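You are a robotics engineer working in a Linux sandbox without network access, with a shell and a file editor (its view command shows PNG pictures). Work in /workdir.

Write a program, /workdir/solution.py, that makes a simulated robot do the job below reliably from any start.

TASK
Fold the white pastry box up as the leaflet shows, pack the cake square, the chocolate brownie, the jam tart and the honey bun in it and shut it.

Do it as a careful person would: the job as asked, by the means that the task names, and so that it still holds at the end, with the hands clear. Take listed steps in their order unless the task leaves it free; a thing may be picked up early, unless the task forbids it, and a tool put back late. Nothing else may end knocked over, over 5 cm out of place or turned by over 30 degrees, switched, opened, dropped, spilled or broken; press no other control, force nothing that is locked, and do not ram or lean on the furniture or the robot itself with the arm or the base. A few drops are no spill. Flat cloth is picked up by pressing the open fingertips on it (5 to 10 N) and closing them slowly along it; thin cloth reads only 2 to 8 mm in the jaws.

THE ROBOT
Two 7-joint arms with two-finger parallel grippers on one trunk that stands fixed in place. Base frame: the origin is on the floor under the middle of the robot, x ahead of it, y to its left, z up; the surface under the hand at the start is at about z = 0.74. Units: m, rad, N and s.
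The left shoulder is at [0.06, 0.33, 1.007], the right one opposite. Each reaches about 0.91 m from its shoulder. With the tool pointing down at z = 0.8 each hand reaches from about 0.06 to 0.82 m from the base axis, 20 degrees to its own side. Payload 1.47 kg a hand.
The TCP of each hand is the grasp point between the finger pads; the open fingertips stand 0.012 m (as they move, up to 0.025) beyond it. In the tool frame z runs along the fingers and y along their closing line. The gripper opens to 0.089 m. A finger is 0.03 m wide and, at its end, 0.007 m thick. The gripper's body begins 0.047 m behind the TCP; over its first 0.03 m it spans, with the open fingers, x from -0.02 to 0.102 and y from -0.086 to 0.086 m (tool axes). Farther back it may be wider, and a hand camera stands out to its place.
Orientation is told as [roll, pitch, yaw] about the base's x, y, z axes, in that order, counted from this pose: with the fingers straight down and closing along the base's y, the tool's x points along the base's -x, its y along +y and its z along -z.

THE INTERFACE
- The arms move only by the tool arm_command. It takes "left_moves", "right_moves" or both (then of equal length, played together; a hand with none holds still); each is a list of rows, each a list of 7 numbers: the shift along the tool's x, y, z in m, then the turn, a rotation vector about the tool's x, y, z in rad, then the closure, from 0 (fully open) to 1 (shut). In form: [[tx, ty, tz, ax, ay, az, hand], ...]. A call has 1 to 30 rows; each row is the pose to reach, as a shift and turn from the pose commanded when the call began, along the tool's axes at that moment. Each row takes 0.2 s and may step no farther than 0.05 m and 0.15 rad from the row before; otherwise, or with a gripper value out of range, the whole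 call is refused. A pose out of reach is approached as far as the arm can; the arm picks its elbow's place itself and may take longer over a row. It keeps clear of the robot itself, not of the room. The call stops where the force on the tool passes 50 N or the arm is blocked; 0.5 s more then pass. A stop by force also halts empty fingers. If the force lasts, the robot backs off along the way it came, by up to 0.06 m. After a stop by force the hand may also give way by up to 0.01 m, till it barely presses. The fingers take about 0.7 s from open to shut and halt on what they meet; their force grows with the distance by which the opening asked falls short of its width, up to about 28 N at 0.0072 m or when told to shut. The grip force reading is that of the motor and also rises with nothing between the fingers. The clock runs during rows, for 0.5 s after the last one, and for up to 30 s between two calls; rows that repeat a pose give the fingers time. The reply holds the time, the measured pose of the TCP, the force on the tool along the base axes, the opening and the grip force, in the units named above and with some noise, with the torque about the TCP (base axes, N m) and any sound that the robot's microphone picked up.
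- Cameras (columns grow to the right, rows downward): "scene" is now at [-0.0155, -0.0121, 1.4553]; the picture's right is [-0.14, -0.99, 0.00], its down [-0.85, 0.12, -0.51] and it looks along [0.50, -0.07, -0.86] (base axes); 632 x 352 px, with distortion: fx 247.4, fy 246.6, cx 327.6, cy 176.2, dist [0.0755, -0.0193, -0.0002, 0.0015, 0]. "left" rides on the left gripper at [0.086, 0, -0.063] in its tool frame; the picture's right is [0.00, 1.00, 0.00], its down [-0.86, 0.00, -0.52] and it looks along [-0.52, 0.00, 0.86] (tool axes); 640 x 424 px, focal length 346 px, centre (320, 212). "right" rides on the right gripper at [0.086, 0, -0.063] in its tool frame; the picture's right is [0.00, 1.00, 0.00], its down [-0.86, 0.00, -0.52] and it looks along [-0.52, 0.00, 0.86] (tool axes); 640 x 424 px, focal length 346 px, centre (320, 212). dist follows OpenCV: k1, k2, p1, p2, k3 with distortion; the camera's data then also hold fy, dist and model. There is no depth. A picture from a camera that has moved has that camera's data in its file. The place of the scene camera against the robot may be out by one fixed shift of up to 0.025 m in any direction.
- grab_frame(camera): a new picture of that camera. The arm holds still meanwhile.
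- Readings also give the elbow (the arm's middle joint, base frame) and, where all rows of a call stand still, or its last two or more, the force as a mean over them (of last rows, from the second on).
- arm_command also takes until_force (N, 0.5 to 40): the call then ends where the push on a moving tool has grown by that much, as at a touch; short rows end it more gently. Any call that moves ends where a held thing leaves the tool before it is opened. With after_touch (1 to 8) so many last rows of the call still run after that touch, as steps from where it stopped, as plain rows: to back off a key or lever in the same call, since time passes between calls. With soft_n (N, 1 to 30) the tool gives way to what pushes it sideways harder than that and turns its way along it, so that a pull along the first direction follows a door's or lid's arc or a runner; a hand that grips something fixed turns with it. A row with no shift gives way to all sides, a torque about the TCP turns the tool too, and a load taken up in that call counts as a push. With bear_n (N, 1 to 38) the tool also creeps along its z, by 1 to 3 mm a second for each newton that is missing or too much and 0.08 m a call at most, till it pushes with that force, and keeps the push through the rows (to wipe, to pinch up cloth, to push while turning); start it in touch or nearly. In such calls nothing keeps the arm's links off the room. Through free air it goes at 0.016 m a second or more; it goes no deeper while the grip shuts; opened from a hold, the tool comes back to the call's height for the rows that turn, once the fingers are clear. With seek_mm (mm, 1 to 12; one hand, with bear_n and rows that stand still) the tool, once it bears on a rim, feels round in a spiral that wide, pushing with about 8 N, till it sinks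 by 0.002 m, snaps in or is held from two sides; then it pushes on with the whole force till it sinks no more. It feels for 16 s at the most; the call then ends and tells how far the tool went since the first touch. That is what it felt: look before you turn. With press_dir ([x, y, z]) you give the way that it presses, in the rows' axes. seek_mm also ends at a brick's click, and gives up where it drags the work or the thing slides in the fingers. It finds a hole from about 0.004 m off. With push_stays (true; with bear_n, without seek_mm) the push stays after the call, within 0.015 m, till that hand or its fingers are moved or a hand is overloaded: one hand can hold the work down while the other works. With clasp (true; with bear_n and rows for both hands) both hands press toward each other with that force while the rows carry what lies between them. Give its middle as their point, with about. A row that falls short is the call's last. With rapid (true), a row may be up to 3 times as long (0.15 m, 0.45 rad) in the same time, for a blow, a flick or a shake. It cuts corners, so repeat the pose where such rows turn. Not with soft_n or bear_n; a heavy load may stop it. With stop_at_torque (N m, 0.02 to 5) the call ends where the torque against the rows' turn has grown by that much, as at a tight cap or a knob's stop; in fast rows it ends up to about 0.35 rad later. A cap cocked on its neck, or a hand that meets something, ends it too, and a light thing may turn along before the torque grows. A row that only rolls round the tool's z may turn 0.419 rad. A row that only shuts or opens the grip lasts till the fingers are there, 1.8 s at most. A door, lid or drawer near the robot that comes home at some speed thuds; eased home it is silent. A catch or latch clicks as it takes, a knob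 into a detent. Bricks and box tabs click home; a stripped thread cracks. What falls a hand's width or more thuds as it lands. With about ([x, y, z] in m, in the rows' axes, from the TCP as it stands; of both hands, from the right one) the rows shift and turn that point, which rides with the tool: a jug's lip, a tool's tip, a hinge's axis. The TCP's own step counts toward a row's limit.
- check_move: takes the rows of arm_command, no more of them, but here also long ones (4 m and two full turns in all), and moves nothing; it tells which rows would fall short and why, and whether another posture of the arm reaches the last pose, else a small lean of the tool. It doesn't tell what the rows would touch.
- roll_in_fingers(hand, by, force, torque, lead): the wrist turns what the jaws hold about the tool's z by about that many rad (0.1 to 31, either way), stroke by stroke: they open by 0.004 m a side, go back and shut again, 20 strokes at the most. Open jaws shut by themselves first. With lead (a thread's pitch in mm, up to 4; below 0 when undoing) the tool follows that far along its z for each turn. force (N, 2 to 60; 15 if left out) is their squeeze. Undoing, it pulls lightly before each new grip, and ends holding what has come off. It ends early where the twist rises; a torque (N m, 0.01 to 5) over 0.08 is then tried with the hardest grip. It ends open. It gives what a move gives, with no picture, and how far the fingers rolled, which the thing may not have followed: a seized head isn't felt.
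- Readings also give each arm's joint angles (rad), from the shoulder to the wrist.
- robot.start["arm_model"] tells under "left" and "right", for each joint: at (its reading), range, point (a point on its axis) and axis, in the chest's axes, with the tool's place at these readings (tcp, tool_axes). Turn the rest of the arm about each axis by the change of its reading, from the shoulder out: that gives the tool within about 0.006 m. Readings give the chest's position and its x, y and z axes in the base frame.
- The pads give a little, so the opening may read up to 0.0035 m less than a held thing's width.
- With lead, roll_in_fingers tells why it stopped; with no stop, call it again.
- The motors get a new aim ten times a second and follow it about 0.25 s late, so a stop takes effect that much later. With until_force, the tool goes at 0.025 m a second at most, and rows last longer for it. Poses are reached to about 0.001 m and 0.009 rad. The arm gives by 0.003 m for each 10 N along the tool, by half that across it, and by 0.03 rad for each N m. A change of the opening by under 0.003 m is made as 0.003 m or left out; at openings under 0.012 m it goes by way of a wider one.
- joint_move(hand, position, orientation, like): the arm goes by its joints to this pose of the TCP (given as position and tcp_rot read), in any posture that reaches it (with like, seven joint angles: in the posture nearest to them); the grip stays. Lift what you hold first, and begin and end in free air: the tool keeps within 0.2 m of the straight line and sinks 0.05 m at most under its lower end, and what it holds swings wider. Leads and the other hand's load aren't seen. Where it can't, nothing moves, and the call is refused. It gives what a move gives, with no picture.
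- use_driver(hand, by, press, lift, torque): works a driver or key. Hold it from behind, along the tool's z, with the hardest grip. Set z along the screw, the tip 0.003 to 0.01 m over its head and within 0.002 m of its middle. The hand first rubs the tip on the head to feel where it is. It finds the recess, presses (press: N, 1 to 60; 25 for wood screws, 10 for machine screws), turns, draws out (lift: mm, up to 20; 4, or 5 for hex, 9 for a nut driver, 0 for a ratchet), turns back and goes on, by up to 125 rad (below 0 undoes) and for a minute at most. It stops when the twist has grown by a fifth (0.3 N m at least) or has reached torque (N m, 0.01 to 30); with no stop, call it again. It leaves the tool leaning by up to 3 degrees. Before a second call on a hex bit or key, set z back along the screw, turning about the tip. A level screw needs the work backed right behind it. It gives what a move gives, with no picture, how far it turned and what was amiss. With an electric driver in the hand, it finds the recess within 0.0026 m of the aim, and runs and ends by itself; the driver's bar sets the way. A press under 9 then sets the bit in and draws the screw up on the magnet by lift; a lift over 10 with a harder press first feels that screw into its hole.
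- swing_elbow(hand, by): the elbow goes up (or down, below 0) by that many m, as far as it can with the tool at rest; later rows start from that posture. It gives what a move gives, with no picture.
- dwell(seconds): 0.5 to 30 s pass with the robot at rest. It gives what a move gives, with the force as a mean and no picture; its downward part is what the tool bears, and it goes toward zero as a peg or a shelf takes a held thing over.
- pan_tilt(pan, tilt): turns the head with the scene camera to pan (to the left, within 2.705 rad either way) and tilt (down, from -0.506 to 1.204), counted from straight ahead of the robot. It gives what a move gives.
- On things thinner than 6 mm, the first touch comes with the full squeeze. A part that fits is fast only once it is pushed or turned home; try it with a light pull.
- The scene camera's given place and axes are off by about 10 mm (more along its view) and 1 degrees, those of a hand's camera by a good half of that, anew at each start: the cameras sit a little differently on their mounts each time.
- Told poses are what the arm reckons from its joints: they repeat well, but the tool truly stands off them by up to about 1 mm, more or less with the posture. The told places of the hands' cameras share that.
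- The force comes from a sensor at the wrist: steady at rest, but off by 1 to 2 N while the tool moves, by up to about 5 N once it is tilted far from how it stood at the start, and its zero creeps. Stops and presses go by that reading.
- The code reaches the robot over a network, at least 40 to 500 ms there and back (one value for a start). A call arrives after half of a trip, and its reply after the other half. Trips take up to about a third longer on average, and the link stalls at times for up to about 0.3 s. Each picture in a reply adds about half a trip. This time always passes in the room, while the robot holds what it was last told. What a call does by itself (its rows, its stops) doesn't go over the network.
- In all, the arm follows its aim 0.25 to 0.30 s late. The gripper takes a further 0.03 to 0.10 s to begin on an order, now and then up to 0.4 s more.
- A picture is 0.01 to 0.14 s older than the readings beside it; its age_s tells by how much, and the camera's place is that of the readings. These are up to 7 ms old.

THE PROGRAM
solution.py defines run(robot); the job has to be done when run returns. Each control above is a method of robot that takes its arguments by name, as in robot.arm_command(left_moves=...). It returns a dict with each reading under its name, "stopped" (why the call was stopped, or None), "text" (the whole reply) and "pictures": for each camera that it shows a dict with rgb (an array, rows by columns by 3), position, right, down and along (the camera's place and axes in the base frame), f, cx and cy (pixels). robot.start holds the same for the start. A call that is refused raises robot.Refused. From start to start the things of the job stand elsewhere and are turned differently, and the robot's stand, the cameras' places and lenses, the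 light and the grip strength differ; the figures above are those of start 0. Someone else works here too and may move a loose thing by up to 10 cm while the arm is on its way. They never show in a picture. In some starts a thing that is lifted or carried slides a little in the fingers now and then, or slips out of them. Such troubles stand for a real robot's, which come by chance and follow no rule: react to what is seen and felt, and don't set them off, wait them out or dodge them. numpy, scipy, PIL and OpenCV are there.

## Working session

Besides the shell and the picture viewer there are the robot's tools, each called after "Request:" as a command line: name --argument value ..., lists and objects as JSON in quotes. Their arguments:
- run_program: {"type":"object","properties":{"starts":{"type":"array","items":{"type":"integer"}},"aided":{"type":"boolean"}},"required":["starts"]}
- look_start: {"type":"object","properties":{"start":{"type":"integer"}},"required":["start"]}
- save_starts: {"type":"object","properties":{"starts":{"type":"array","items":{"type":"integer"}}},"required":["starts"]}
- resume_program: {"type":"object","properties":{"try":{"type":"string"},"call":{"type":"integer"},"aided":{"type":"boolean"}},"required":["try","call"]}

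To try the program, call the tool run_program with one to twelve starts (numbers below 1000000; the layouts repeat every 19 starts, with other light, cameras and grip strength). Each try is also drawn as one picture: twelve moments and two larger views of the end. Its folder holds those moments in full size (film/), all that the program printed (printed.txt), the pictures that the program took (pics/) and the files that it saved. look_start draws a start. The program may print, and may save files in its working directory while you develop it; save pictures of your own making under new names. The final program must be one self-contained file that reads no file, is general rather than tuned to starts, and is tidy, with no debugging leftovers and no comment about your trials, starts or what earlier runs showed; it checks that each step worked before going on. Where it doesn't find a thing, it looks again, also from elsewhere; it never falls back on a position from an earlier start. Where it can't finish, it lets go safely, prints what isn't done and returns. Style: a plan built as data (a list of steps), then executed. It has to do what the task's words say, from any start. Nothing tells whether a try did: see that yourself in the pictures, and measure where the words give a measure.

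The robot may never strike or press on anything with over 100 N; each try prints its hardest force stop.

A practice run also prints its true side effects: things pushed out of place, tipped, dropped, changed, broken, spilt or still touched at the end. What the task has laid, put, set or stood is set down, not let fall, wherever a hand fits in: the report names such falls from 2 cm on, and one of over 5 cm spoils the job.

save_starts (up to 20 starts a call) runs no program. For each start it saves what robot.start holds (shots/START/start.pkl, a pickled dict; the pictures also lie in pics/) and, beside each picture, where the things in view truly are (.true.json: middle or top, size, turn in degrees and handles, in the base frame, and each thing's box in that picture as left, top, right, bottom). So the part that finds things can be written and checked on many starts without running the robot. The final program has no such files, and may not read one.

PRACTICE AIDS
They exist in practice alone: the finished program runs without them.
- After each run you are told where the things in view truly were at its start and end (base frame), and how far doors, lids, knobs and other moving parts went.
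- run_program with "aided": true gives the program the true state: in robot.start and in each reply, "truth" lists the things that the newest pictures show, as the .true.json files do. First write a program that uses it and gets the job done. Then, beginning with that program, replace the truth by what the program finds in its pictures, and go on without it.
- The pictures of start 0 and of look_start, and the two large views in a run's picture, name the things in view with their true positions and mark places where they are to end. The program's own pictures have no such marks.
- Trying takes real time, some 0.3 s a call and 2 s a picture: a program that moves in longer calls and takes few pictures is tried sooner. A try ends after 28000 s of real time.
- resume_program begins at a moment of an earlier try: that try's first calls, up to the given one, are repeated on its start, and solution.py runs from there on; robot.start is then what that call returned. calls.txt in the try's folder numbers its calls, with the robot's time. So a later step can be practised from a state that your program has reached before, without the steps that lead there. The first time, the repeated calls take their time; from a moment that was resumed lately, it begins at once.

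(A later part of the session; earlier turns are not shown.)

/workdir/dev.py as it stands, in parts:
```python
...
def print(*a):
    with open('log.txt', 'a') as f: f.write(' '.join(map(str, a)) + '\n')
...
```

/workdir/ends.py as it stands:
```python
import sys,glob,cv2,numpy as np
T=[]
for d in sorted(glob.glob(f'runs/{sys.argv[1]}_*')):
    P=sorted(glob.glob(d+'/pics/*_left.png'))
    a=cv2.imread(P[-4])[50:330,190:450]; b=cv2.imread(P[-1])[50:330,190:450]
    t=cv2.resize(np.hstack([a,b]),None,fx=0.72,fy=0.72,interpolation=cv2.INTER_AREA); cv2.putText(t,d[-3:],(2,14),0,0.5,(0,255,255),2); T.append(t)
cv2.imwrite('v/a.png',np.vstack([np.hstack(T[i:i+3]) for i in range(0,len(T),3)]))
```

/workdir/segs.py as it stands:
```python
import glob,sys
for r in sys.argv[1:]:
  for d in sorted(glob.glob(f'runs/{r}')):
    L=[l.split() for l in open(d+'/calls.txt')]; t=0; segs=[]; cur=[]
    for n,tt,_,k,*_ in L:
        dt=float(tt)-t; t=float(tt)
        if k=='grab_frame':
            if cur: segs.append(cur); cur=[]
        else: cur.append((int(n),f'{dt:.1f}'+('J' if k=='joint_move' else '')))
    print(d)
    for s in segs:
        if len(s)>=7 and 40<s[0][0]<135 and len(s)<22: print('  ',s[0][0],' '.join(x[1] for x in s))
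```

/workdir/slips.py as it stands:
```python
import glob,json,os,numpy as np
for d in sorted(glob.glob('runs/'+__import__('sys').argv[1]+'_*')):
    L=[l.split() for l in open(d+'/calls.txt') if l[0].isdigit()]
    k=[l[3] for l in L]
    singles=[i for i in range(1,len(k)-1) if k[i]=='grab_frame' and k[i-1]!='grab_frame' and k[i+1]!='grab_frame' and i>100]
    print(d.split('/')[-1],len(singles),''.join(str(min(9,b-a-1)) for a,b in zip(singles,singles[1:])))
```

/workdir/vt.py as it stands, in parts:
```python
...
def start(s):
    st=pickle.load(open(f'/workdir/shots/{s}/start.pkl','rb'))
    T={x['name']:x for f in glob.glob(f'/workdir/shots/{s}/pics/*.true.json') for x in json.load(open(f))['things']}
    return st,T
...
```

```bash
cd /workdir; cat runs/106*/printed.txt; python slips.py 106; sed -i 's/^cv2.imwrite/while len(T)%3: T.append(T[0]*0)\ncv2.imwrite/' ends.py; python ends.py 106; python segs.py 106_start181 106_start182 106_start206 106_start184; sed -n 330,640p src/c_job.py
```

```text
106_start181 32 1231311241311231121112313112413
106_start182 34 123113112313112312112112313112313
106_start183 24 12313112413112313112313
106_start184 24 12313112413112413112413
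106_start185 24 12313112413112413112313
106_start186 26 1231311231311212313112313
106_start206 24 12313112313112313112313
runs/106_start181
   45 2.5 1.2 1.3 1.6 6.2 2.6 1.2 1.6
   55 2.0 1.4 1.5 2.0 3.6 3.0 2.1 1.2 1.8
   66 1.8 1.4 1.6 1.4 3.5 3.0 2.2 1.3 2.0
   77 2.1 5.4 1.5 1.6 1.8 3.5 3.0 2.8 1.2 6.1
   89 2.2 5.4 1.4 1.6 1.0 3.5 3.0 2.2 1.2 5.4
   109 4.1 5.4 1.3 1.6 4.8 1.6 1.2 1.8 2.6 3.6 5.4
   122 6.1 1.0 2.4 1.6 1.2 3.5 1.4 2.0 0.8 2.0 2.0 0.9J 5.5
runs/106_start182
   45 3.1 1.9 1.5 1.6 6.2 3.4 1.2 1.4
   62 2.1 1.4 1.6 2.8 3.6 3.0 2.8 1.2 1.9
   73 2.6 1.5 1.6 1.5 3.6 3.0 2.0 2.0 1.3
   84 3.0 5.4 1.4 1.6 1.8 3.6 3.0 2.8 1.2 5.5
   96 2.3 5.4 1.5 1.6 1.1 3.7 3.0 2.2 1.2 5.4
   116 4.1 6.3 1.4 1.6 4.8 1.6 1.2 2.8 2.6 3.6 6.2
runs/106_start206
   48 2.0 1.4 1.7 2.8 3.8 3.0 2.0 1.3 1.8
   59 3.1 1.4 1.7 1.5 3.6 3.1 2.0 1.3 1.6
   70 3.1 5.4 1.5 1.6 1.1 4.4 3.0 2.1 1.2 6.2
   82 3.1 5.4 1.5 1.6 1.8 3.7 3.0 2.2 1.2 5.4
   102 3.4 5.5 1.4 1.7 4.8 1.6 1.3 1.7 2.6 3.6 5.5
   115 6.2 1.1 2.4 1.7 1.2 3.7 1.6 2.2 0.9 2.3 2.2 1.8J 1.9J 5.6 2.5J
runs/106_start184
   46 3.1 1.2 1.3 1.6 6.2 3.4 1.3 1.5
   56 1.8 2.1 1.6 2.0 3.8 3.2 2.3 1.2 1.8
   67 1.7 1.4 1.6 1.5 4.3 3.0 2.1 1.2 1.9
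   78 2.3 6.1 1.4 1.6 1.0 3.6 3.0 2.1 1.2 5.5
   90 2.2 5.6 1.3 1.6 1.0 3.6 3.0 2.0 1.2 5.4
   110 3.3 5.4 1.4 1.6 4.8 1.6 1.2 2.6 2.6 3.8 5.5
    fold_ear(job, end, 1, "left")
    job.arms.ease_off("right")


# ------------------------------------------------------------------------ front and back walls

def spoke(angle):
    return cos(angle) * Y + sin(angle) * UP


def pitch_tray(job, grip, hinge, angles):
    """Takes the tray by its far side and tips it over a hinge, which the table then creases."""
    box, arms = job.box, job.arms
    arms.travel(right=grip(40, 40).raised(65))
    arms.move(right=[grip(40, 40), grip(15, 15)] + [grip(3, 0)] * 3)
    check_pinch(job, "right", "the far side")
    tipped = [box.swung(grip(3, 0), hinge, X, angle).raised(1) for angle in (0, *angles)]
    arms.move(right=tipped[1:] + tipped[-1:] * 2)
    arms.move(right=tipped[-2::-1] + [grip(30, 30), grip(40, 40), grip(40, 40), grip(40, 40).raised(68)])


def crease_front_wall(job):
    def grip(gap, ask):
        return job.box.tip((82.3, 50, 23.5), slanted("right", 2), gap, ask)

    stand_by(job, "left")
    pitch_tray(job, grip, FRONT_HINGE, (-8, -16, -24, -32, -42))


def refold_back_ears(job):
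    """An ear that has been pushed out is in the back wall's way."""
    for fold in (fold_near_back_ear, fold_far_back_ear):
        fold(job)
        job.measure()


def crease_back_wall(job):
    def grip(gap, ask):
        return job.box.tip((81.5, 5, 24), axes(-spoke(45), -Y), gap, ask)

    job.arms.travel(left=job.box.tip((-40, 330, 200), slanted("left")))
    pitch_tray(job, grip, BACK_HINGE, (15, 30, 45, 60, 75, 90, 96))


def raise_front_wall(job):
    """Hooks the front flap up, pinches it at the wall's top and bends the inner wall inward."""
    box, arms, first = job.box, job.arms, job.state["front wall"]

    def hook(angle, bite, lean, gap, depth=12):
        R = crosswise(lean)
        return box.tip(FRONT_HINGE + (102 - bite) * spoke(angle) + depth * R[:, 2], R, gap, pad=Y)

    def pinch(wall, inner, gap=3, ask=0, r=-1):
        return job.box.tip(FRONT_HINGE + 49.2 * spoke(wall) + r * spoke(inner), crosswise(90 - inner), gap, ask)

    start = hook(first, -9, 22, 50)
    arms.travel(left=start.raised(80))
    hold_down(job, "right", (0, -59), STEEP, 22)
    lift = [(25, 3, 22, 50), (35, 3, 22, 45), (45, 3, 25, 40), (55, 4, 25, 35, 14), (65, 4, 22, 26, 22)]
    arms.move(step=20, left=[start.raised(20), start, start, hook(first, 3, 22, 50)] + [hook(*a) for a in lift if a[0] > first]
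              + [pinch(75, 72, 20, 20, 20), pinch(82, 80, 14, 14), pinch(82, 82, 12, 12)] + [pinch(82, 82)] * 3)
    check_pinch(job, "left", "the front wall")
    arms.move(left=[pinch(96, 96)] * 3)
    arms.ease_off("right", 80)
    nearer = job.tray_place(min(box.x, max(380, job.edge.x + 75)), max(box.y, -180))
    job.state.update(x=nearer.x, y=nearer.y, yaw=min(box.yaw, np.interp(nearer.y, (-215, -180), (-6, 0))))
    arms.move(left=pinch(92, 94), right=job.box.tip((60, -270, 150), axes(-UP, -Y)))
    arms.move(left=[pinch(70, 96), pinch(50, 100), pinch(42, 120)] + [pinch(36, 140)] * 3)
    arms.move(left=[pinch(48, 115), pinch(50, 100), pinch(50, 100, 30, 30)] + [pinch(50, 100, 40, 40)] * 2
              + [pinch(50, 100, 40, 40, 90)])


def on_back_ears(box, higher):
    return box.tip((0, -83, 49.5 + higher), axes(-UP, -Y), OPEN)


def brace_sides(job):
    """Draws the sides upright by their front ears, then stands the open right fingers on the back ears to keep them so."""
    box, arms = job.box, job.arms

    def ear_top(end, t):
        side = job.state[end + " side"] + t * (92 - job.state[end + " side"])
        up, inward = cos(side) * END[end] + sin(side) * UP, cos(side) * UP - sin(side) * END[end]
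        return 81.5 * END[end] + 83 * Y + CARD / 2 * UP + 40.5 * up + 51 * inward

    def on_front_ears(t, higher):
        far, near = ear_top("far", t), ear_top("near", t)
        return box.tip((far + near) / 2 + higher * UP, axes(np.cross(Y, far - near), Y), min(88.5, far[0] - near[0]))

    arms.travel(left=on_front_ears(0, 70), right=on_back_ears(box, 70))
    arms.move(left=on_front_ears(0, 12), right=on_back_ears(box, 20))
    arms.move(step=10, left=[on_front_ears(0, 1)] + [on_front_ears(t, -1) for t in (0, 0.2, 0.4, 0.6, 0.8, 1, 1)],
              right=[on_back_ears(box, z) for z in (20, 20, 20, 17, 14, 10, 4, 0)])
    arms.bear("right", 16)
    arms.ease_off("left", 85)


def seat_tabs(job):
    """Rocks the pinched walls till they lie together, then leans inward, which shears the tabs down into their slots."""
    box, arms, clicks = job.box, job.arms, job.arms.clicks

    def rock(lean, y, z=17, ask=0, gap=16):
        return box.tip((0, y, z), crosswise(lean), gap, ask)

    arms.move(step=20, left=[rock(0, 75)] * 2)
    for attempt in range(4):
        if attempt:
            arms.move(step=4, right=on_back_ears(box, 0))
            arms.bear("right", 16)
        for path in ([rock(6, 76), rock(12, 77), rock(12, 77)],
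                     [rock(0, 79), rock(-6, 79), rock(-6, 79)],
                     [rock(0, 80), rock(8, 80), rock(8, 80)],
                     [rock(0, 81), rock(-6, 81), rock(0, 81), rock(6, 81), rock(0, 81, 14), rock(0, 81, 14)]):
            if arms.gap("left") > 11:
                arms.move(step=20, left=path)
        arms.move(step=20, left=[rock(0, 76, 15, 26)] * 3)
        arms.move(step=20, left=[rock(0, 83, 11, 20, 10)] + [rock(0, 83, 11, 0, 10)] * 3)
        arms.move(step=4, right=on_back_ears(box, 20))
        for _ in range(2):
            arms.move(step=20, left=[rock(lean, 83, 11, 0, 10) for lean in (4, -12, -12, 0, 0)])
            if arms.clicks >= clicks + 2:
                arms.move(step=30, left=[rock(0, 83, 11, 26, 10)] * 3 + [rock(0, 83, 75, 26, 10)] + [rock(0, 82, 75, 0, 10)] * 3
                          + [rock(0, 82, 60, 0, 10)])
                return
    raise Failed("the tabs do not click home")


def roll_inner_wall(job):
    """Stands the front wall up, rolls the inner wall over the ears and presses it home."""
    box, arms = job.box, job.arms

    def outer(wall, r, lean, gap=74):
        return box.tip(FRONT_HINGE + r * spoke(wall) + CARD / 2 * spoke(wall - 90), crosswise(lean), gap, pad=Y)

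    def inner(angle, lean=0, r=35):
        top = min(88, angle - 90 if angle < 160 else 70 + 0.4 * (angle - 160))
        p = FRONT_HINGE + 49.2 * UP + 6.6 * spoke(90 + top) + r * spoke(angle) + CARD / 2 * spoke(angle - 90)
        return box.tip(p, crosswise(lean), (87 - p[1]) / cos(lean), pad=-Y)

    ready = outer(job.state["front wall"] - 13, 50, 40)
    brace_sides(job)
    arms.travel(left=ready.shifted(box.R @ (0, 15, 80)))
    arms.move(left=[ready.shifted(box.R @ (0, 15, 0)), ready])
    arms.move(step=20, left=[outer(55, 46, 42), outer(65, 45, 45), outer(78, 44, 52)] + [outer(93, 43, 60)] * 2)
    arms.move(step=20, left=[outer(93, 43, 60, 58), inner(141, 48, 37), inner(170, 22)]
              + [inner(angle) for angle in (195, 203, 211, 218, 225, 225)])
    if arms.gap("left") > 40:
        raise Failed("the inner wall does not roll over")
    arms.move(step=20, left=[inner(231, r=36), inner(237, r=37), inner(243, r=39)])
    seat_tabs(job)
    job.state.update({"wall top": 89.0, "inner wall": 90.0})
    arms.bear("left", 25, rows=8, stays=False)
    arms.move(left=arms.aim["left"].raised(80), right=arms.aim["right"].raised(60))


# ------------------------------------------------------------------------------------ the lid

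FRONT_FOOT = np.array([0, 88.0, 0])
LID_HINGE = np.array([0, -86.5, 50.7])
TILT = 35


def wall_grip(box, z, gap=9, ask=0):
    return box.tip((0, 83.3, z), crosswise(), gap, ask)


def lid_x(job, y):
    """For the lid's work the box stands out from the arms' feet, but short of the leaflet."""
    foot = job.leaflet.at(np.outer([y - 260 - job.leaflet.y, y - job.leaflet.y], Y))
    return np.clip(foot[:, 0].min() - 140, 345, 420)


def crease_lid(job):
    """Holds the tray tipped forward, so that the lid stands up, and folds the wings and the flap between the jaws."""
    box, arms, rest = job.box, job.arms, job.state["back wall"] + 8
    place = job.tray_place(lid_x(job, box.y), max(box.y, -160))

    def held(tilt, higher=1):
        return place.swung(wall_grip(place, 17), FRONT_FOOT, X, -tilt).raised(higher)

    def lid_axes(tilt, wall):
        along, inside = spoke(180 - tilt - wall), spoke(90 - tilt - wall)
        return FRONT_FOOT + turn(X, -tilt) @ (BACK_HINGE - FRONT_FOOT) + 49.2 * along, along, inside

    def fold_wing(end):
        def wing(angle, r=27, out=122, slant=20, gap=3, ask=0):
            hinge, along, inside = lid_axes(TILT, rest)
            way = cos(angle) * END[end] + sin(angle) * inside
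            R = axes(-cos(slant) * along - sin(slant) * way, way)
            return place.tip(hinge + 76.7 * END[end] + r * way + out * along, R, gap, ask)

        first = max(0, job.state[end + " wing"])
        arms.travel(right=wing(first, 35, 228, 5, 80, 80))
        arms.move(right=[wing(first, 40, 180, 20, 80, 80)] + [wing(first, gap=gap, ask=gap) for gap in (80, 50, 20)]
                  + [wing(first)] * 3)
        check_pinch(job, "right", "the " + end + " wing")
        arms.move(right=[wing(angle) for angle in (15, 30, 45, 60, 75, 90, 105, 122, 122, 122) if angle > first])
        arms.move(right=[wing(angle) for angle in (95, 75, 64)] + [wing(64, gap=30, ask=30)] * 3
                  + [wing(64, 45, 180, 20, 30, 30), wing(64, 45, 228, 10, 30, 30)])

    def fold_flap():
        def flap(tilt, wall, angle, r=14, gap=3, ask=0):
            hinge, along, inside = lid_axes(tilt, wall)
            way = cos(angle) * along + sin(angle) * inside
            return place.tip(hinge + 162.8 * along + r * way, axes(-way, -X), gap, ask)

        first, shares = np.clip(job.state["flap"], 0, 45), np.linspace(0, 1, 7)[1:]
        arms.travel(right=flap(TILT, rest, first, 65, 88, 88))
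        arms.move(right=[flap(TILT, rest, first, 14, gap, gap) for gap in (88, 50, 20)] + [flap(TILT, rest, first)] * 3)
        check_pinch(job, "right", "the flap")
        arms.move(left=[held(TILT * (1 - t), 0.5) for t in shares],
                  right=[flap(TILT * (1 - t), rest + (15 - rest) * t, first + (70 - first) * t) for t in shares])
        arms.take_up("left")
        arms.move(right=[flap(0, 15, angle) for angle in (90, 110, 125, 125, 125)])
        arms.move(right=[flap(0, 20, 95), flap(0, 27, 70)]
                  + [flap(0, 27, 66, r, gap, gap) for r, gap in ((14, 30), (14, 40), (14, 40), (90, 40))])

    arms.travel(left=wall_grip(box, 90, 40, 40), right=box.tip((60, -200, 330), axes(-UP, -Y)))
    arms.move(left=[wall_grip(box, 17, 40, 40), wall_grip(box, 17, 20, 20)] + [wall_grip(box, 17)] * 3)
    check_pinch(job, "left", "the front wall")
    job.state.update(x=place.x, y=place.y, yaw=place.yaw)
    arms.move(left=[held(tilt) for tilt in (0, 12, 24, TILT, TILT)])
    try:
        arms.bear("left", 12, rows=6)
        for end in END:
            if job.state[end + " wing"] < 45:
                fold_wing(end)
        if job.state["flap"] < 48:
            fold_flap()
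    finally:
        arms.let_go("right")
        if arms.gap("left") > LEAST_PINCH:
            arms.move(left=[held(0, 0.5)] + [wall_grip(place, 17, 30, 30)] * 3 + [wall_grip(place, 110, 30, 30)])


def square_wings(job):
    """Pins the lid on the table and presses each wing flat on it, after which the wing stands square."""
    box, arms, wall = job.box, job.arms, job.state["back wall"]

    def on_lid(angle, off=0):
        return box.tip(BACK_HINGE + 72 * spoke(180 - angle) + off * spoke(90 - angle) + CARD / 2 * UP, crosswise(25), low=True)

    def at_wing(end, angle, off=0, higher=0, lean=0):
        out = 76.7 + 30 * cos(angle) + 8 * sin(angle) + off
        return box.tip(out * END[end] - 255 * Y + (CARD / 2 * (1 - cos(angle)) + 30 * sin(angle) + higher) * UP,
                       slanted("right", lean, END[end]), low=True)

    room_to_lean = np.interp(box.x, (345, 390), (3, 12))
    pinning = [on_lid(wall + 8, 10)] + [on_lid(angle) for angle in np.linspace(wall + 3, 2, 4)]
    arms.travel(left=pinning[0].raised(60), right=box.tip((70, -280, 190), slanted("right")))
    arms.move(left=pinning)
    arms.bear("left", 20)
    for end in END:
        first = job.state[end + " wing"] - 3
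        arms.travel(right=at_wing(end, first, 20, 70, -8))
        arms.move(step=20, right=[at_wing(end, first, 20, 0, -8), at_wing(end, first)]
                  + [at_wing(end, angle) for angle in (80, 100, 120, 135, 150, 162, 172) if angle > first]
                  + [at_wing(end, 172, higher=-4)] * 4)
        arms.move(step=20, right=[at_wing(end, angle, 0, higher, min(lean, room_to_lean)) for angle, higher, lean
                                  in ((160, 0, 3), (140, 0, 8), (120, 1, 12), (105, 4, 12), (90, 9, 12), (80, 80, 12))])
    arms.move(right=box.tip((0, -280, 220), slanted("right")))
    arms.move(left=pinning[::-1] + [pinning[0].raised(70)])
    arms.take_up("left")


def slide_to_middle(job):
    """Draws the packed box to where both hands have room for the lid."""
    box, arms, place = job.box, job.arms, Frame(max(lid_x(job, 0), 370), 0, 0)
    arms.travel(left=wall_grip(box, 100, 24, 24))
    arms.move(left=[wall_grip(box, 33, 24, 24)] + [wall_grip(box, 33)] * 3)
    check_pinch(job, "left", "the front wall")
    job.state.update(x=place.x, y=place.y, yaw=place.yaw)
    arms.move(step=30, left=[wall_grip(place, 33.5)] * 3)
    arms.move(left=[wall_grip(place, 33, 24, 24)] * 3 + [wall_grip(place, 100, 24, 24)])


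def shut_lid(job):
    """The right hand lifts the lid and cradles its hinge between open fingers; the left tucks the flap in."""
    box, arms = job.box, job.arms

    def front(y, z, lean=55):
        return box.tip((0, y, z), crosswise(lean))

    def under_lid(angle, lean, off=0):
        p = BACK_HINGE + 212 * spoke(180 - angle) - 25 * spoke(90 + lean) - (18 + off) * spoke(lean)
        return box.tip(p, crosswise(-lean, -X))

    def on_lid(angle, r, lean, gap):
        return box.tip(BACK_HINGE + r * spoke(180 - angle) + 5 * spoke(270 - angle), crosswise(-lean, -X), gap, pad=Y)

    def cradle(off, z, lean):
        return box.tip((0, -88 - off, z), crosswise(-lean, -X), 85, pad=-Y)

    def lid_at(slope, lean):
        rise = (85 * cos(lean) - CARD / 2) * sin(slope) / cos(slope) + CARD / 2 / cos(slope)
        return cradle(0, LID_HINGE[2] + rise - 85 * sin(lean), lean)

    def lower(what, most, **moves):
        arms.move(**moves)
        if arms.load("right") - unloaded > most:
            raise Failed(what + " does not go in")

    wall = job.state["back wall"]
    lift = [under_lid(angle, lean) for angle, lean in ((40, 30), (55, 38), (70, 45)) if angle > wall]
    arms.travel(left=front(105, 130), right=under_lid(wall - 6, 25, 25).raised(110))
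    arms.move(left=[front(105, 38), front(92, 38), front(92, 38)])
    arms.move(step=25, right=[under_lid(wall - 6, 25, 25), under_lid(wall, 25)] + lift
              + [on_lid(82, 185, 52, 20), on_lid(89, 165, 58, 50)] + [cradle(43, 42, 62)] * 2)
    unloaded = arms.load("right")
    arms.move(step=15, right=[cradle(20, 42, 62)] + [cradle(0, 42, 62)] * 2)
    lower("a wing", 12, step=15, right=[cradle(0, 36, 55), cradle(0, 30, 48)] + [lid_at(28, 41)] * 2)
```

View /workdir/v/a.png

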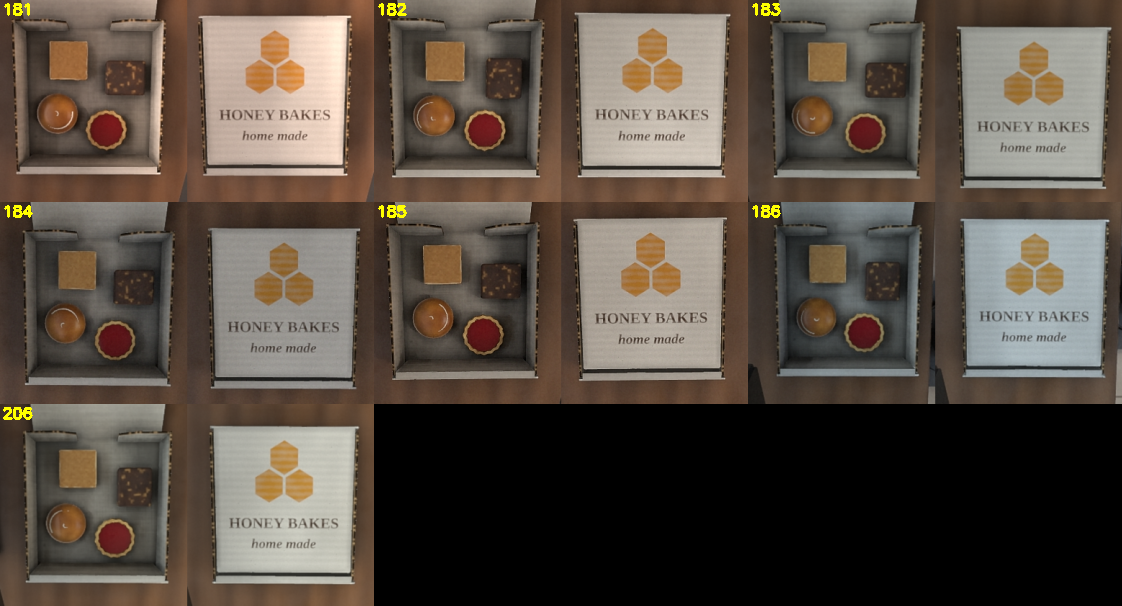

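```bash
cd /workdir; cat peek.py; cat src/dev.py src/dev2.py; cat lg; sed -n 118,136p runs/106_start181/calls.txt
```

```text
def run(robot):
    print(" | ".join(l for l in robot.start["text"].split("\n") if not l.startswith(("chest","head","left_elb","right_elb","left_mom","right_mom","left_joint","right_joint","left joints","right joints")))[:1500])
    for c in ("scene","left","right"): robot.grab_frame(camera=c)

# ---- development overlay
import pickle, time
np.set_printoptions(precision=1, suppress=True, linewidth=200)
TRUTH = {}
SHORT = {'left side':'far side','right side':'near side','left front ear':'far front ear','right front ear':'near front ear','left back ear':'far back ear','right back ear':'near back ear','front wall':'front wall','wall top':'wall top','inner wall':'inner wall','back wall':'back wall','lid':'lid','left lid wing':'far wing','right lid wing':'near wing','lid flap':'flap'}
def abbr(n): return ''.join(w[0] for w in n.split()) if ' ' in n else n
def log(*a):
    with open('log.txt', 'a') as f: f.write(' '.join(map(str, a)) + '\n')
def true_state(T=None):
    T = TRUTH if T is None else T
    s = {b: T[a]['now'] for a, b in SHORT.items() if a in T}
    if 'white pastry box' in T:
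        b = T['white pastry box']; s.update(x=b['centre'][0]*1000, y=b['centre'][1]*1000, yaw=b['yaw'] % 360 - 180, tilt=b['tilt'])
    return s
def fmt(s): return ' '.join(f'{abbr(k)}={v:.0f}' for k, v in s.items() if isinstance(k, str) and (abs(v) > 2.5 or k in ('yaw',)))
def fresh(r): return {x['name'].replace('white pastry box ', ''): x for x in r.get('truth') or []}
class Spy:
    def __init__(s, r, n=0):
        s.r, s.n, s.start, s.tag, s.last = r, n, r.start, '', r.start
        TRUTH.update(fresh(r.start)); s.recent = {}
    def __getattr__(s, k):
        f = getattr(s.r, k)
        if not callable(f) or k == 'Refused': return f
        def g(**a):
            s.n += 1; r = f(**a); TRUTH.update(fresh(r))
            if 'left_tcp_rot' in r: s.last = r
            if k != 'grab_frame': s.recent = {}
            else:
                s.recent.update(fresh(r))
                p = dict(r['pictures'][a['camera']]); p['rgb'] = cv2.imencode('.png', p['rgb'])[1]
                with open('views.pkl', 'ab') as o:
                    pickle.dump(dict(n=s.n, tag=s.tag, cam=a['camera'], pic=p, truth=fresh(r), all=dict(TRUTH), reply={k: v for k, v in s.last.items() if k not in ('pictures', 'truth')}), o)
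            return r
        return g

# ---- development hooks
import sys, traceback, base64
SPY = None
def extra(r):
    skip = ('time', 'left_', 'right_', 'chest', 'head', 'left joints', 'right joints')
    return ' | '.join(l for l in r['text'].split('\n') if not l.startswith(skip))
_send = Arms.send
def send(A, batch, options):
    before = dict(TRUTH); done = _send(A, batch, options); f = sys._getframe(2)
    while f.f_code.co_name in ('travel', 'bear', 'ease_off', 'hold_down'): f = f.f_back
    B = JOB.box if 'x' in JOB.state else ROOM; t = true_state(fresh(A.reply)); o = true_state(before); s = ''
    for h in (HANDS if globals().get('BOTH') else batch):
        q = A.pose(h); s += f" {h[0].upper()}{B.local(q.p + q.R[:, 2] * tip_reach(A.gap(h))).round().astype(int).tolist()}F{(B.R.T @ A.reply[h + '_contact_force']).round().astype(int).tolist()}g{A.gap(h):.0f}/{A.grip(h):.{int(A.grip(h) < 5 and A.grip(h) > 0.3)}f}".replace(', ', ',')
    ch = ' '.join(f'{abbr(k)}={v:.0f}' for k, v in t.items() if k not in ('x', 'y', 'yaw') and abs(v - o.get(k, 0)) > 1.5)
    d = f" d{B.local(np.array([t['x'], t['y'], 0]))[:2].round().astype(int).tolist()}{t['yaw'] - B.yaw:+.0f}".replace(', ', ',') if 'x' in t else ''
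    log(f'   {SPY.n} {f.f_code.co_name[:12]}:{f.f_lineno - f.f_code.co_firstlineno}{s} {ch}{d} {extra(A.reply)[:200]}')
    return done
Arms.send = send
_measure = Job.measure
def measure(job, folds=()):
    try: _measure(job, folds)
    finally:
        t = true_state(SPY.recent); SPY.recent = {}
        err = {k: job.state[k] - v for k, v in t.items() if k in job.state}
        log('  seen', fmt(job.state), '| true', fmt(t), '| err', ' '.join(f'{abbr(k)}={v:.1f}' for k, v in err.items() if abs(v) > (1.5 if k in ('x', 'y') else 0.9 if k == 'yaw' else 3)))
        if CHEAT and t:
            bad = {k: t[k] for k, v in err.items() if abs(v) > (3.5 if k in ('x', 'y') else 2 if k == 'yaw' else 5)}
            if bad: log('  CHEAT', list(bad)); job.state.update(bad)
Job.measure = measure
_failed = Failed.__init__
def failed(e, *a):
    _failed(e, *a); log('  !!', *a)
Failed.__init__ = failed
_held = held_offset
def held_offset(job, p):
    SPY.tag = 'held' + p.name; o = _held(job, p); t = SPY.recent.get(p.name)
    log('  held', o[:2], 'true', t and (np.array(t['centre']) * 1000 - TABLE - job.arms.pose('left').tip), 'F', job.arms.grip('left')); return o
_look = look_into_tray
def look_into_tray(job):
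    SPY.tag = 'tray'; r = _look(job)
    log('  tray', {k[-4:]: (job.box.local(job.places[k].origin)[:2].round(), k in TRUTH and job.box.local(np.array(TRUTH[k]['centre']) * 1000)[:2].round()) for k in r}); return r
_carry_out = carry_out
def carry_out(job, step):
    i = PLAN.index(step)
    if not FROM <= i <= TO: return
    SPY.tag = f'{i}'; log(f'== {i} {step.name} after call {SPY.n} t={SPY.last["time"]}')
    with open('jobs.pkl', 'ab') as o: pickle.dump((SPY.n, i, dict(state=job.state, back=job.leaflet and (job.leaflet.x, job.leaflet.y, job.leaflet.yaw), edge=job.edge and (job.edge.x, job.edge.y, job.edge.yaw), places={k: (v.x, v.y, v.yaw) for k, v in job.places.items()}, aim={h: (a.p, a.R, a.gap) for h, a in job.arms.aim.items()})), o)
    try: _carry_out(job, step)
    except Exception as e:
        log('FAILED', repr(e), '' if isinstance(e, Failed) else traceback.format_exc()); raise Failed('dev') from None
    if i == 0: log('  edge', job.edge.x, job.edge.yaw, 'leaflet', job.leaflet.origin, job.leaflet.yaw, fmt(job.state), '| true', fmt(true_state()))
    if i == 1: log('  places', {k[:4]: ((v.origin - np.array(TRUTH[k]['centre']) * 1000)[:2].round() if k in TRUTH else v.origin.round()) for k, v in job.places.items()})
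_init = Job.__init__
def init(job, robot):
    global JOB, SPY
    SPY = Spy(robot, AT); _init(job, SPY); JOB = job
    if SAVED:
        d = pickle.loads(base64.b64decode(SAVED)); job.state, job.leaflet = d['state'], Frame(*d['back']); job.edge = Frame(*d['edge'])
        job.places = {k: Frame(*v) for k, v in d['places'].items()}; job.arms.aim = {h: Pose(*a) for h, a in d['aim'].items()}
Job.__init__ = init
_run = run
def run(robot):
    _run(robot); log('== end', SPY.n, fmt(true_state()))
_travel = Arms.travel
def travel(A, **goals):
    _travel(A, **goals)
    for h, g in goals.items():
        d = A.pose(h).p - g.p
        if np.linalg.norm(d) > 2: log('   offset', h, d)
Arms.travel = travel
_unwind = Arms.unwind
def unwind(A, hand):
    q = np.array(A.reply[hand + '_joint angles']); n = SPY.n; _unwind(A, hand)
    if SPY.n > n: log('   unwind', hand, q.round(2).tolist(), '->', np.round(A.reply[hand + '_joint angles'], 2).tolist(), extra(A.reply)[:200])
Arms.unwind = unwind
#!/bin/bash
# lg RUN [STEP...] : summary lines, or all lines of these steps
d=$(ls -d /workdir/runs/$1* | head -1); shift
if [ -z "$1" ]; then grep -v '^   [0-9]' $d/log.txt | sed -E 's/^  seen .*\| true/  true/; s/ after call/ @/' | cut -c1-${W:-170} | paste -sd' ' | sed 's/ == /\n/g' | sed -E 's/ +/ /g; s/^([0-9]+) [^@]*@ ([0-9]+) t=[0-9.]+/\1@\2/'; else
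for s in "$@"; do sed -n "/^== $s /,/^== $((s+1)) /p" $d/log.txt | grep -v "^== $((s+1)) " | sed -E 's/^  seen .*\| true/  true/; s/the commanded pose.*//' | cut -c1-${W:-200}; done; fi
118 227.5 s arm_command
119 232.9 s arm_command
120 232.9 s grab_frame
121 233.1 s grab_frame
122 239.2 s arm_command
123 240.2 s arm_command
124 242.6 s arm_command
125 244.2 s arm_command
126 245.4 s arm_command
127 248.9 s arm_command
128 250.3 s arm_command
129 252.3 s arm_command
130 253.1 s arm_command
131 255.1 s arm_command
132 257.1 s arm_command
133 258.0 s joint_move
134 263.5 s arm_command
135 263.6 s grab_frame
136 263.7 s grab_frame
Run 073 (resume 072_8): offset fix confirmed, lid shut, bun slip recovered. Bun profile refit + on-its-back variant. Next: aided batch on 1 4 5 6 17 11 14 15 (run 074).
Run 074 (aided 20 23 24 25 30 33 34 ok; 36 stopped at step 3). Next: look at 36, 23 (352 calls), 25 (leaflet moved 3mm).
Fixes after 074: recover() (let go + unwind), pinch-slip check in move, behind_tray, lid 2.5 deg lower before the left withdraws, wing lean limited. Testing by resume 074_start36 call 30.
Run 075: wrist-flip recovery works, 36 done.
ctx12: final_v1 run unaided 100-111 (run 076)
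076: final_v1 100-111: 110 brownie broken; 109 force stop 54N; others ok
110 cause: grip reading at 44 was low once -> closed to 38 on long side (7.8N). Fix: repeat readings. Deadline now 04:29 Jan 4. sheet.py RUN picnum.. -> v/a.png
```

```bash
cd /workdir; cat > peek2.py <<'E'
def run(robot):
    print(" | ".join(l for l in robot.start["text"].split("\n") if not l.startswith(("chest","head")))[:2500])
    for c in ("scene","left","right"): robot.grab_frame(camera=c)
E
cp peek2.py solution.py; grep -h -A14 "brace_sides:1[0-9]" runs/104_start155/log.txt | head -30
```

```text
   129 brace_sides:13 L[-1,83,124]F[0,0,0]g89/0 R[0,-83,118]F[0,0,0]g89/0  d[0,-2]+0 
   130 brace_sides:14 L[-1,82,67]F[0,0,0]g89/0 R[0,-82,70]F[0,0,0]g89/0  d[0,-2]+0 
   131 brace_sides:15 L[2,81,42]F[0,1,6]g57/0.6 R[0,-83,49]F[0,0,0]g89/0 fs=92 ns=92 d[0,-1]+0 
   132 brace_sides:17 R[2,-82,47]F[-2,0,14]g90/1.2 fbe=92 nbe=94 d[0,-1]+0 
   133 brace_sides:18 L[0,83,124]F[0,0,0]g57/0  d[0,-1]+0 
   134 roll_inner_w:14 L[0,116,132]F[1,-1,0]g74/0  d[0,-1]+0 
   135 roll_inner_w:15 L[0,101,52]F[1,-1,0]g74/0  d[0,-1]+0 
   136 roll_inner_w:16 L[0,69,76]F[1,0,0]g75/0.6 fw=88 d[0,-2]+0 
   137 roll_inner_w:17 L[2,70,31]F[0,0,1]g32/2.9 fw=90 wt=99 iw=28 d[1,-2]+0 stopped in row 16 (left hand): the held thing left the tool; the commanded pose is now the measured one
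   138 roll_inner_w:17 L[2,70,31]F[0,1,6]g32/2.9  d[1,-2]+0 
   139 roll_inner_w:21 L[2,73,20]F[1,-1,0]g27/2.3 iw=49 d[1,-2]+0 stopped in row 3 (left hand): the held thing left the tool; the commanded pose is now the measured one
   140 roll_inner_w:21 L[2,73,20]F[1,0,5]g27/2.6  d[1,-2]+0 
   141 seat_tabs:7 L[2,76,19]F[3,2,4]g22/26 wt=96 iw=61 d[1,-2]+0 
   142 seat_tabs:17 L[2,77,20]F[2,0,7]g20/21 iw=65 d[1,-2]+0 
   143 seat_tabs:17 L[2,77,23]F[0,3,9]g21/23 fw=90 wt=89 iw=71 d[1,-2]+0 
   144 seat_tabs:17 L[2,78,21]F[1,-1,8]g17/28 fw=89 wt=83 iw=82 d[1,-2]+0 
   145 seat_tabs:17 L[2,80,22]F[-2,4,16]g12/27 wt=71 iw=103 d[1,-2]+0 
   146 seat_tabs:18 L[0,76,15]F[0,0,0]g26/0  d[1,-2]+0 
   147 seat_tabs:19 L[0,82,12]F[0,-2,1]g9/28 iw=111 d[1,-2]+0 
```

Request:
resume_program --try "106_start181" --call 130

```text
start 181: the program ran to its end; ended at 253 s after 3 calls; force stops 1, the hardest at 50 N; side effects: bake box front is still touched; bake box right back ear is still touched; bake box left back ear is still touched; picture: runs/107_start181/film.png
truly, at the start (base frame, m): white pastry box middle [0.362, -0.235, 0.741], turned 162.0 degrees; cake square middle [0.329, 0.038, 0.752], turned 21.0 degrees; white pastry box inside top [0.362, -0.237, 0.743], turned 162.0 degrees; chocolate brownie middle [0.521, 0.03, 0.751], turned 54.0 degrees; jam tart middle [0.416, 0.196, 0.75], turned 36.0 degrees; honey bun middle [0.244, 0.023, 0.752], turned 168.0 degrees; box leaflet middle [0.656, -0.318, 0.873], turned -91.0 degrees; white pastry box left side middle [0.463, -0.267, 0.741], turned to 0.0 degrees (shut 90.0, open 0.0); white pastry box left back ear middle [0.43, -0.373, 0.741], turned to 0.0 degrees (shut 90.0, open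 0.0); white pastry box left front ear middle [0.497, -0.16, 0.741], turned to -0.0 degrees (shut 90.0, open 0.0); white pastry box left lid wing middle [0.387, -0.474, 0.741], turned to 0.0 degrees (shut 90.0, open 0.0); white pastry box back wall middle [0.329, -0.341, 0.741], turned to -0.0 degrees (shut 90.0, open 0.0); white pastry box front wall middle [0.396, -0.129, 0.741], turned to -0.0 degrees (shut 90.0, open 0.0); white pastry box wall top middle [0.404, -0.102, 0.741], turned to -0.0 degrees (shut 90.0, open 0.0); white pastry box lid middle [0.296, -0.442, 0.741], turned to 0.0 degrees (shut 90.0, open 0.0); white pastry box inner wall middle [0.413, -0.076, 0.741], turned to 0.0 degrees (shut 90.0, open 0.0)
truly, at the end (base frame, m): white pastry box middle [0.33, -0.196, 0.744], turned 179.0 degrees; cake square middle [0.329, 0.038, 0.752], turned 21.0 degrees; white pastry box inside top [0.33, -0.198, 0.746], turned 179.0 degrees; chocolate brownie middle [0.521, 0.03, 0.751], turned 54.0 degrees; honey bun middle [0.244, 0.023, 0.752], turned 168.0 degrees; white pastry box inner wall middle [0.332, -0.122, 0.819], turned to 1.4 degrees (shut 90.0, open 0.0); white pastry box wall top middle [0.332, -0.104, 0.798], turned to 48.0 degrees (shut 90.0, open 0.0); white pastry box front wall middle [0.332, -0.106, 0.772], turned to 79.4 degrees (shut 90.0, open 0.0); white pastry box left back ear middle [0.383, -0.275, 0.766], turned to 102.5 degrees (shut 90.0, open 0.0); white pastry box right back ear middle [0.274, -0.273, 0.766], turned to 101.2 degrees (shut 90.0, open 0.0); white pastry box back wall middle [0.328, -0.307, 0.742], turned to 3.5 degrees (shut 90.0, open 0.0); white pastry box left front ear middle [0.384, -0.115, 0.771],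 turned to 90.4 degrees (shut 90.0, open 0.0); white pastry box left side middle [0.411, -0.199, 0.769], turned to 90.9 degrees (shut 90.0, open 0.0); white pastry box right side middle [0.249, -0.195, 0.769], turned to 90.3 degrees (shut 90.0, open 0.0); white pastry box lid middle [0.325, -0.413, 0.743], turned to -1.7 degrees (shut 90.0, open 0.0); white pastry box left lid wing middle [0.421, -0.419, 0.743], turned to 1.3 degrees (shut 90.0, open 0.0)
truly, parts that move: white pastry box left side turns from 90 (shut) to 0 (open) degrees: 0 at the start, 0 to 141.8 on the way, 90.9 at the end; white pastry box left back ear turns from 90 (shut) to 0 (open) degrees: 0 at the start, -15 to 172 on the way, 102.5 at the end; white pastry box left front ear turns from 90 (shut) to 0 (open) degrees: -0 at the start, -15.1 to 172 on the way, 90.4 at the end; white pastry box left lid wing turns from 90 (shut) to 0 (open) degrees: 0 at the start, 0 to 1.4 on the way, 1.3 at the end; white pastry box back wall turns from 90 (shut) to 0 (open) degrees: -0 at the start, -0 to 23.2 on the way, 3.5 at the end; white pastry box front wall turns from 90 (shut) to 0 (open) degrees: -0 at the start, -0 to 93.3 on the way, 79.4 at the end; white pastry box wall top turns from 90 (shut) to 0 (open) degrees: -0 at the start, -0 to 94 on the way, 48 at the end; white pastry box lid turns from 90 (shut) to 0 (open) degrees: 0 at the start, -2 to 0.2 on the way, -1.7 at the end
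time: 253.1 | left_position: [0.3319, -0.0979, 0.8245] | left_tcp_rot: [1.038, 0.0, 3.112] | left_contact_force: [1.0, 2.0, 0.3] | left_moment: [0.03, 0.03, -0.04] | left_finger_gap: 0.0544 | left_gripper_force: 0.4 | left_joint angles: [0.853, 0.248, -0.054, 2.428, 2.033, 0.773, -1.075] | left_elbow: [0.143, 0.2398, 1.278] | right_position: [0.3306, -0.264, 0.8006] | right_tcp_rot: [0.005, 0.003, 1.547] | right_contact_force: [-0.8, -0.7, 3.1] | right_moment: [0.06, -0.07, 0.02] | right_finger_gap: 0.0891 | right_gripper_force: 0.2 | right_joint angles: [-0.087, -0.323, 0.38, 2.906, 0.223, 0.555, 1.677] | right_elbow: [0.0148, -0.3059, 1.3] | left joints allow a turn about the tool's z of: [1.92, -4.189] | stops so far: 1, the hardest at 50 N | stopped in row 2 (right hand): the force on the tool passed its limit at 50 N (the readings are from after the stop); the commanded pose is now the measured one
```

```bash
cd /workdir && cat > solution.py <<'E'
def show(r):
    print(r["time"], "R", r["right_position"], r["right_contact_force"], r["right_joint angles"], r["right_elbow"], r.get("stopped"))
def run(robot):
    show(robot.start)
    for i in range(6):
        show(robot.dwell(seconds=0.5))
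    for i in range(4):
        show(robot.arm_command(left_moves=[[0,0,0,0,0,0,1-74/88.9]]*2))
E
```

```text
(no output)
```

Request:
resume_program --try "106_start181" --call 129

```text
start 181: the program ran to its end; ended at 263 s after 10 calls; force stops 0; side effects: bake box front is still touched; bake box right back ear is still touched; bake box left back ear is still touched; picture: runs/108_start181/film.png
truly, at the start (base frame, m): white pastry box middle [0.362, -0.235, 0.741], turned 162.0 degrees; cake square middle [0.329, 0.038, 0.752], turned 21.0 degrees; white pastry box inside top [0.362, -0.237, 0.743], turned 162.0 degrees; chocolate brownie middle [0.521, 0.03, 0.751], turned 54.0 degrees; jam tart middle [0.416, 0.196, 0.75], turned 36.0 degrees; honey bun middle [0.244, 0.023, 0.752], turned 168.0 degrees; box leaflet middle [0.656, -0.318, 0.873], turned -91.0 degrees; white pastry box left side middle [0.463, -0.267, 0.741], turned to 0.0 degrees (shut 90.0, open 0.0); white pastry box left back ear middle [0.43, -0.373, 0.741], turned to 0.0 degrees (shut 90.0, open 0.0); white pastry box left front ear middle [0.497, -0.16, 0.741], turned to -0.0 degrees (shut 90.0, open 0.0); white pastry box left lid wing middle [0.387, -0.474, 0.741], turned to 0.0 degrees (shut 90.0, open 0.0); white pastry box back wall middle [0.329, -0.341, 0.741], turned to -0.0 degrees (shut 90.0, open 0.0); white pastry box front wall middle [0.396, -0.129, 0.741], turned to -0.0 degrees (shut 90.0, open 0.0); white pastry box wall top middle [0.404, -0.102, 0.741], turned to -0.0 degrees (shut 90.0, open 0.0); white pastry box lid middle [0.296, -0.442, 0.741], turned to 0.0 degrees (shut 90.0, open 0.0); white pastry box inner wall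 middle [0.413, -0.076, 0.741], turned to 0.0 degrees (shut 90.0, open 0.0)
truly, at the end (base frame, m): white pastry box middle [0.33, -0.183, 0.742], turned 179.0 degrees; cake square middle [0.329, 0.038, 0.752], turned 21.0 degrees; white pastry box inside top [0.33, -0.185, 0.743], turned 179.0 degrees; chocolate brownie middle [0.521, 0.03, 0.751], turned 54.0 degrees; jam tart middle [0.416, 0.196, 0.75], turned 36.0 degrees; honey bun middle [0.244, 0.023, 0.752], turned 168.0 degrees; white pastry box inner wall middle [0.331, -0.118, 0.811], turned to 1.4 degrees (shut 90.0, open 0.0); white pastry box wall top middle [0.332, -0.098, 0.793], turned to 48.0 degrees (shut 90.0, open 0.0); white pastry box front wall middle [0.332, -0.096, 0.766], turned to 88.7 degrees (shut 90.0, open 0.0); white pastry box left back ear middle [0.381, -0.267, 0.765], turned to 91.3 degrees (shut 90.0, open 0.0); white pastry box back wall middle [0.327, -0.294, 0.743], turned to 3.4 degrees (shut 90.0, open 0.0); white pastry box right back ear middle [0.275, -0.264, 0.765], turned to 91.0 degrees (shut 90.0, open 0.0); white pastry box right front ear middle [0.28, -0.099, 0.765], turned to 91.1 degrees (shut 90.0, open 0.0); white pastry box left front ear middle [0.383, -0.101, 0.765], turned to 90.5 degrees (shut 90.0, open 0.0); white pastry box left side middle [0.411, -0.185, 0.766], turned to 92.0 degrees (shut 90.0, open 0.0); white pastry box right side middle [0.249, -0.181, 0.766], turned to 92.0 degrees (shut 90.0, open 0.0)
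truly, parts that move: white pastry box left side turns from 90 (shut) to 0 (open) degrees: 0 at the start, 0 to 141.8 on the way, 92 at the end; white pastry box left back ear turns from 90 (shut) to 0 (open) degrees: 0 at the start, -15 to 172 on the way, 91.3 at the end; white pastry box left front ear turns from 90 (shut) to 0 (open) degrees: -0 at the start, -15.1 to 172 on the way, 90.5 at the end; white pastry box left lid wing turns from 90 (shut) to 0 (open) degrees: 0 at the start, 0 to 1.4 on the way, 1.3 at the end; white pastry box back wall turns from 90 (shut) to 0 (open) degrees: -0 at the start, -0 to 23.2 on the way, 3.4 at the end; white pastry box front wall turns from 90 (shut) to 0 (open) degrees: -0 at the start, -0 to 93.3 on the way, 88.7 at the end; white pastry box wall top turns from 90 (shut) to 0 (open) degrees: -0 at the start, -0 to 94 on the way, 48 at the end; white pastry box lid turns from 90 (shut) to 0 (open) degrees: 0 at the start, -2 to 0.2 on the way, -1.8 at the end
252.3 R [0.3297, -0.2638, 0.7988] [-2.2, -1.4, 17.2] [-0.086, -0.319, 0.38, 2.909, 0.227, 0.545, 1.677] [0.0158, -0.3069, 1.3] None
253.3 R [0.3297, -0.2638, 0.7988] [-1.9, -1.0, 16.7] [-0.086, -0.319, 0.38, 2.909, 0.227, 0.546, 1.677] [0.0158, -0.3069, 1.3] None
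254.4 R [0.3297, -0.2639, 0.7988] [-1.7, -1.5, 16.7] [-0.086, -0.319, 0.38, 2.909, 0.227, 0.545, 1.677] [0.0158, -0.3069, 1.3] None
255.5 R [0.3297, -0.2639, 0.7988] [-2.1, -1.5, 16.6] [-0.086, -0.319, 0.38, 2.909, 0.227, 0.545, 1.677] [0.0158, -0.3069, 1.3] None
256.6 R [0.3298, -0.2639, 0.7988] [-2.0, -1.5, 16.5] [-0.086, -0.319, 0.38, 2.909, 0.227, 0.545, 1.677] [0.0158, -0.3069, 1.3] None
257.6 R [0.3298, -0.2639, 0.7988] [-2.0, -1.7, 16.5] [-0.086, -0.319, 0.38, 2.909, 0.227, 0.545, 1.677] [0.0158, -0.3069, 1.3] None
258.7 R [0.3298, -0.2639, 0.7988] [-1.7, -1.7, 16.7] [-0.086, -0.319, 0.38, 2.909, 0.227, 0.545, 1.677] [0.0158, -0.3069, 1.3] None
259.7 R [0.3298, -0.2639, 0.7988] [-1.7, -1.7, 16.4] [-0.086, -0.319, 0.38, 2.909, 0.227, 0.545, 1.677] [0.0158, -0.3069, 1.3] None
260.7 R [0.3298, -0.264, 0.7988] [-1.9, -1.7, 16.3] [-0.086, -0.319, 0.38, 2.909, 0.227, 0.545, 1.677] [0.0158, -0.3069, 1.3] None
261.7 R [0.3298, -0.264, 0.7988] [-1.6, -1.8, 16.6] [-0.086, -0.319, 0.38, 2.909, 0.227, 0.545, 1.677] [0.0158, -0.3069, 1.3] None
262.6 R [0.3298, -0.264, 0.7988] [-1.7, -1.7, 16.2] [-0.086, -0.319, 0.38, 2.909, 0.227, 0.545, 1.677] [0.0158, -0.3069, 1.3] None
```

```bash
cd /workdir && cat > solution.py <<'E'
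def show(r):
    t={x['name'].replace('white pastry box ',''):x for x in r.get('truth') or []}
    b=t.get('white pastry box')
    print(r["time"], "gap", r["left_finger_gap"], r["left_gripper_force"], "L", r["left_contact_force"], "R", r["right_position"], r["right_contact_force"], b and (b['centre'], b['tilt']), {k:t[k]['now'] for k in ('front wall','left back ear','right back ear') if k in t}, r.get("stopped"))
def run(robot):
    show(robot.start)
    for gap in (70,66,62,58,54):
        show(robot.arm_command(left_moves=[[0,0,0,0,0,0,1-gap/88.9]]*2))
E
```

```text
(no output)
```

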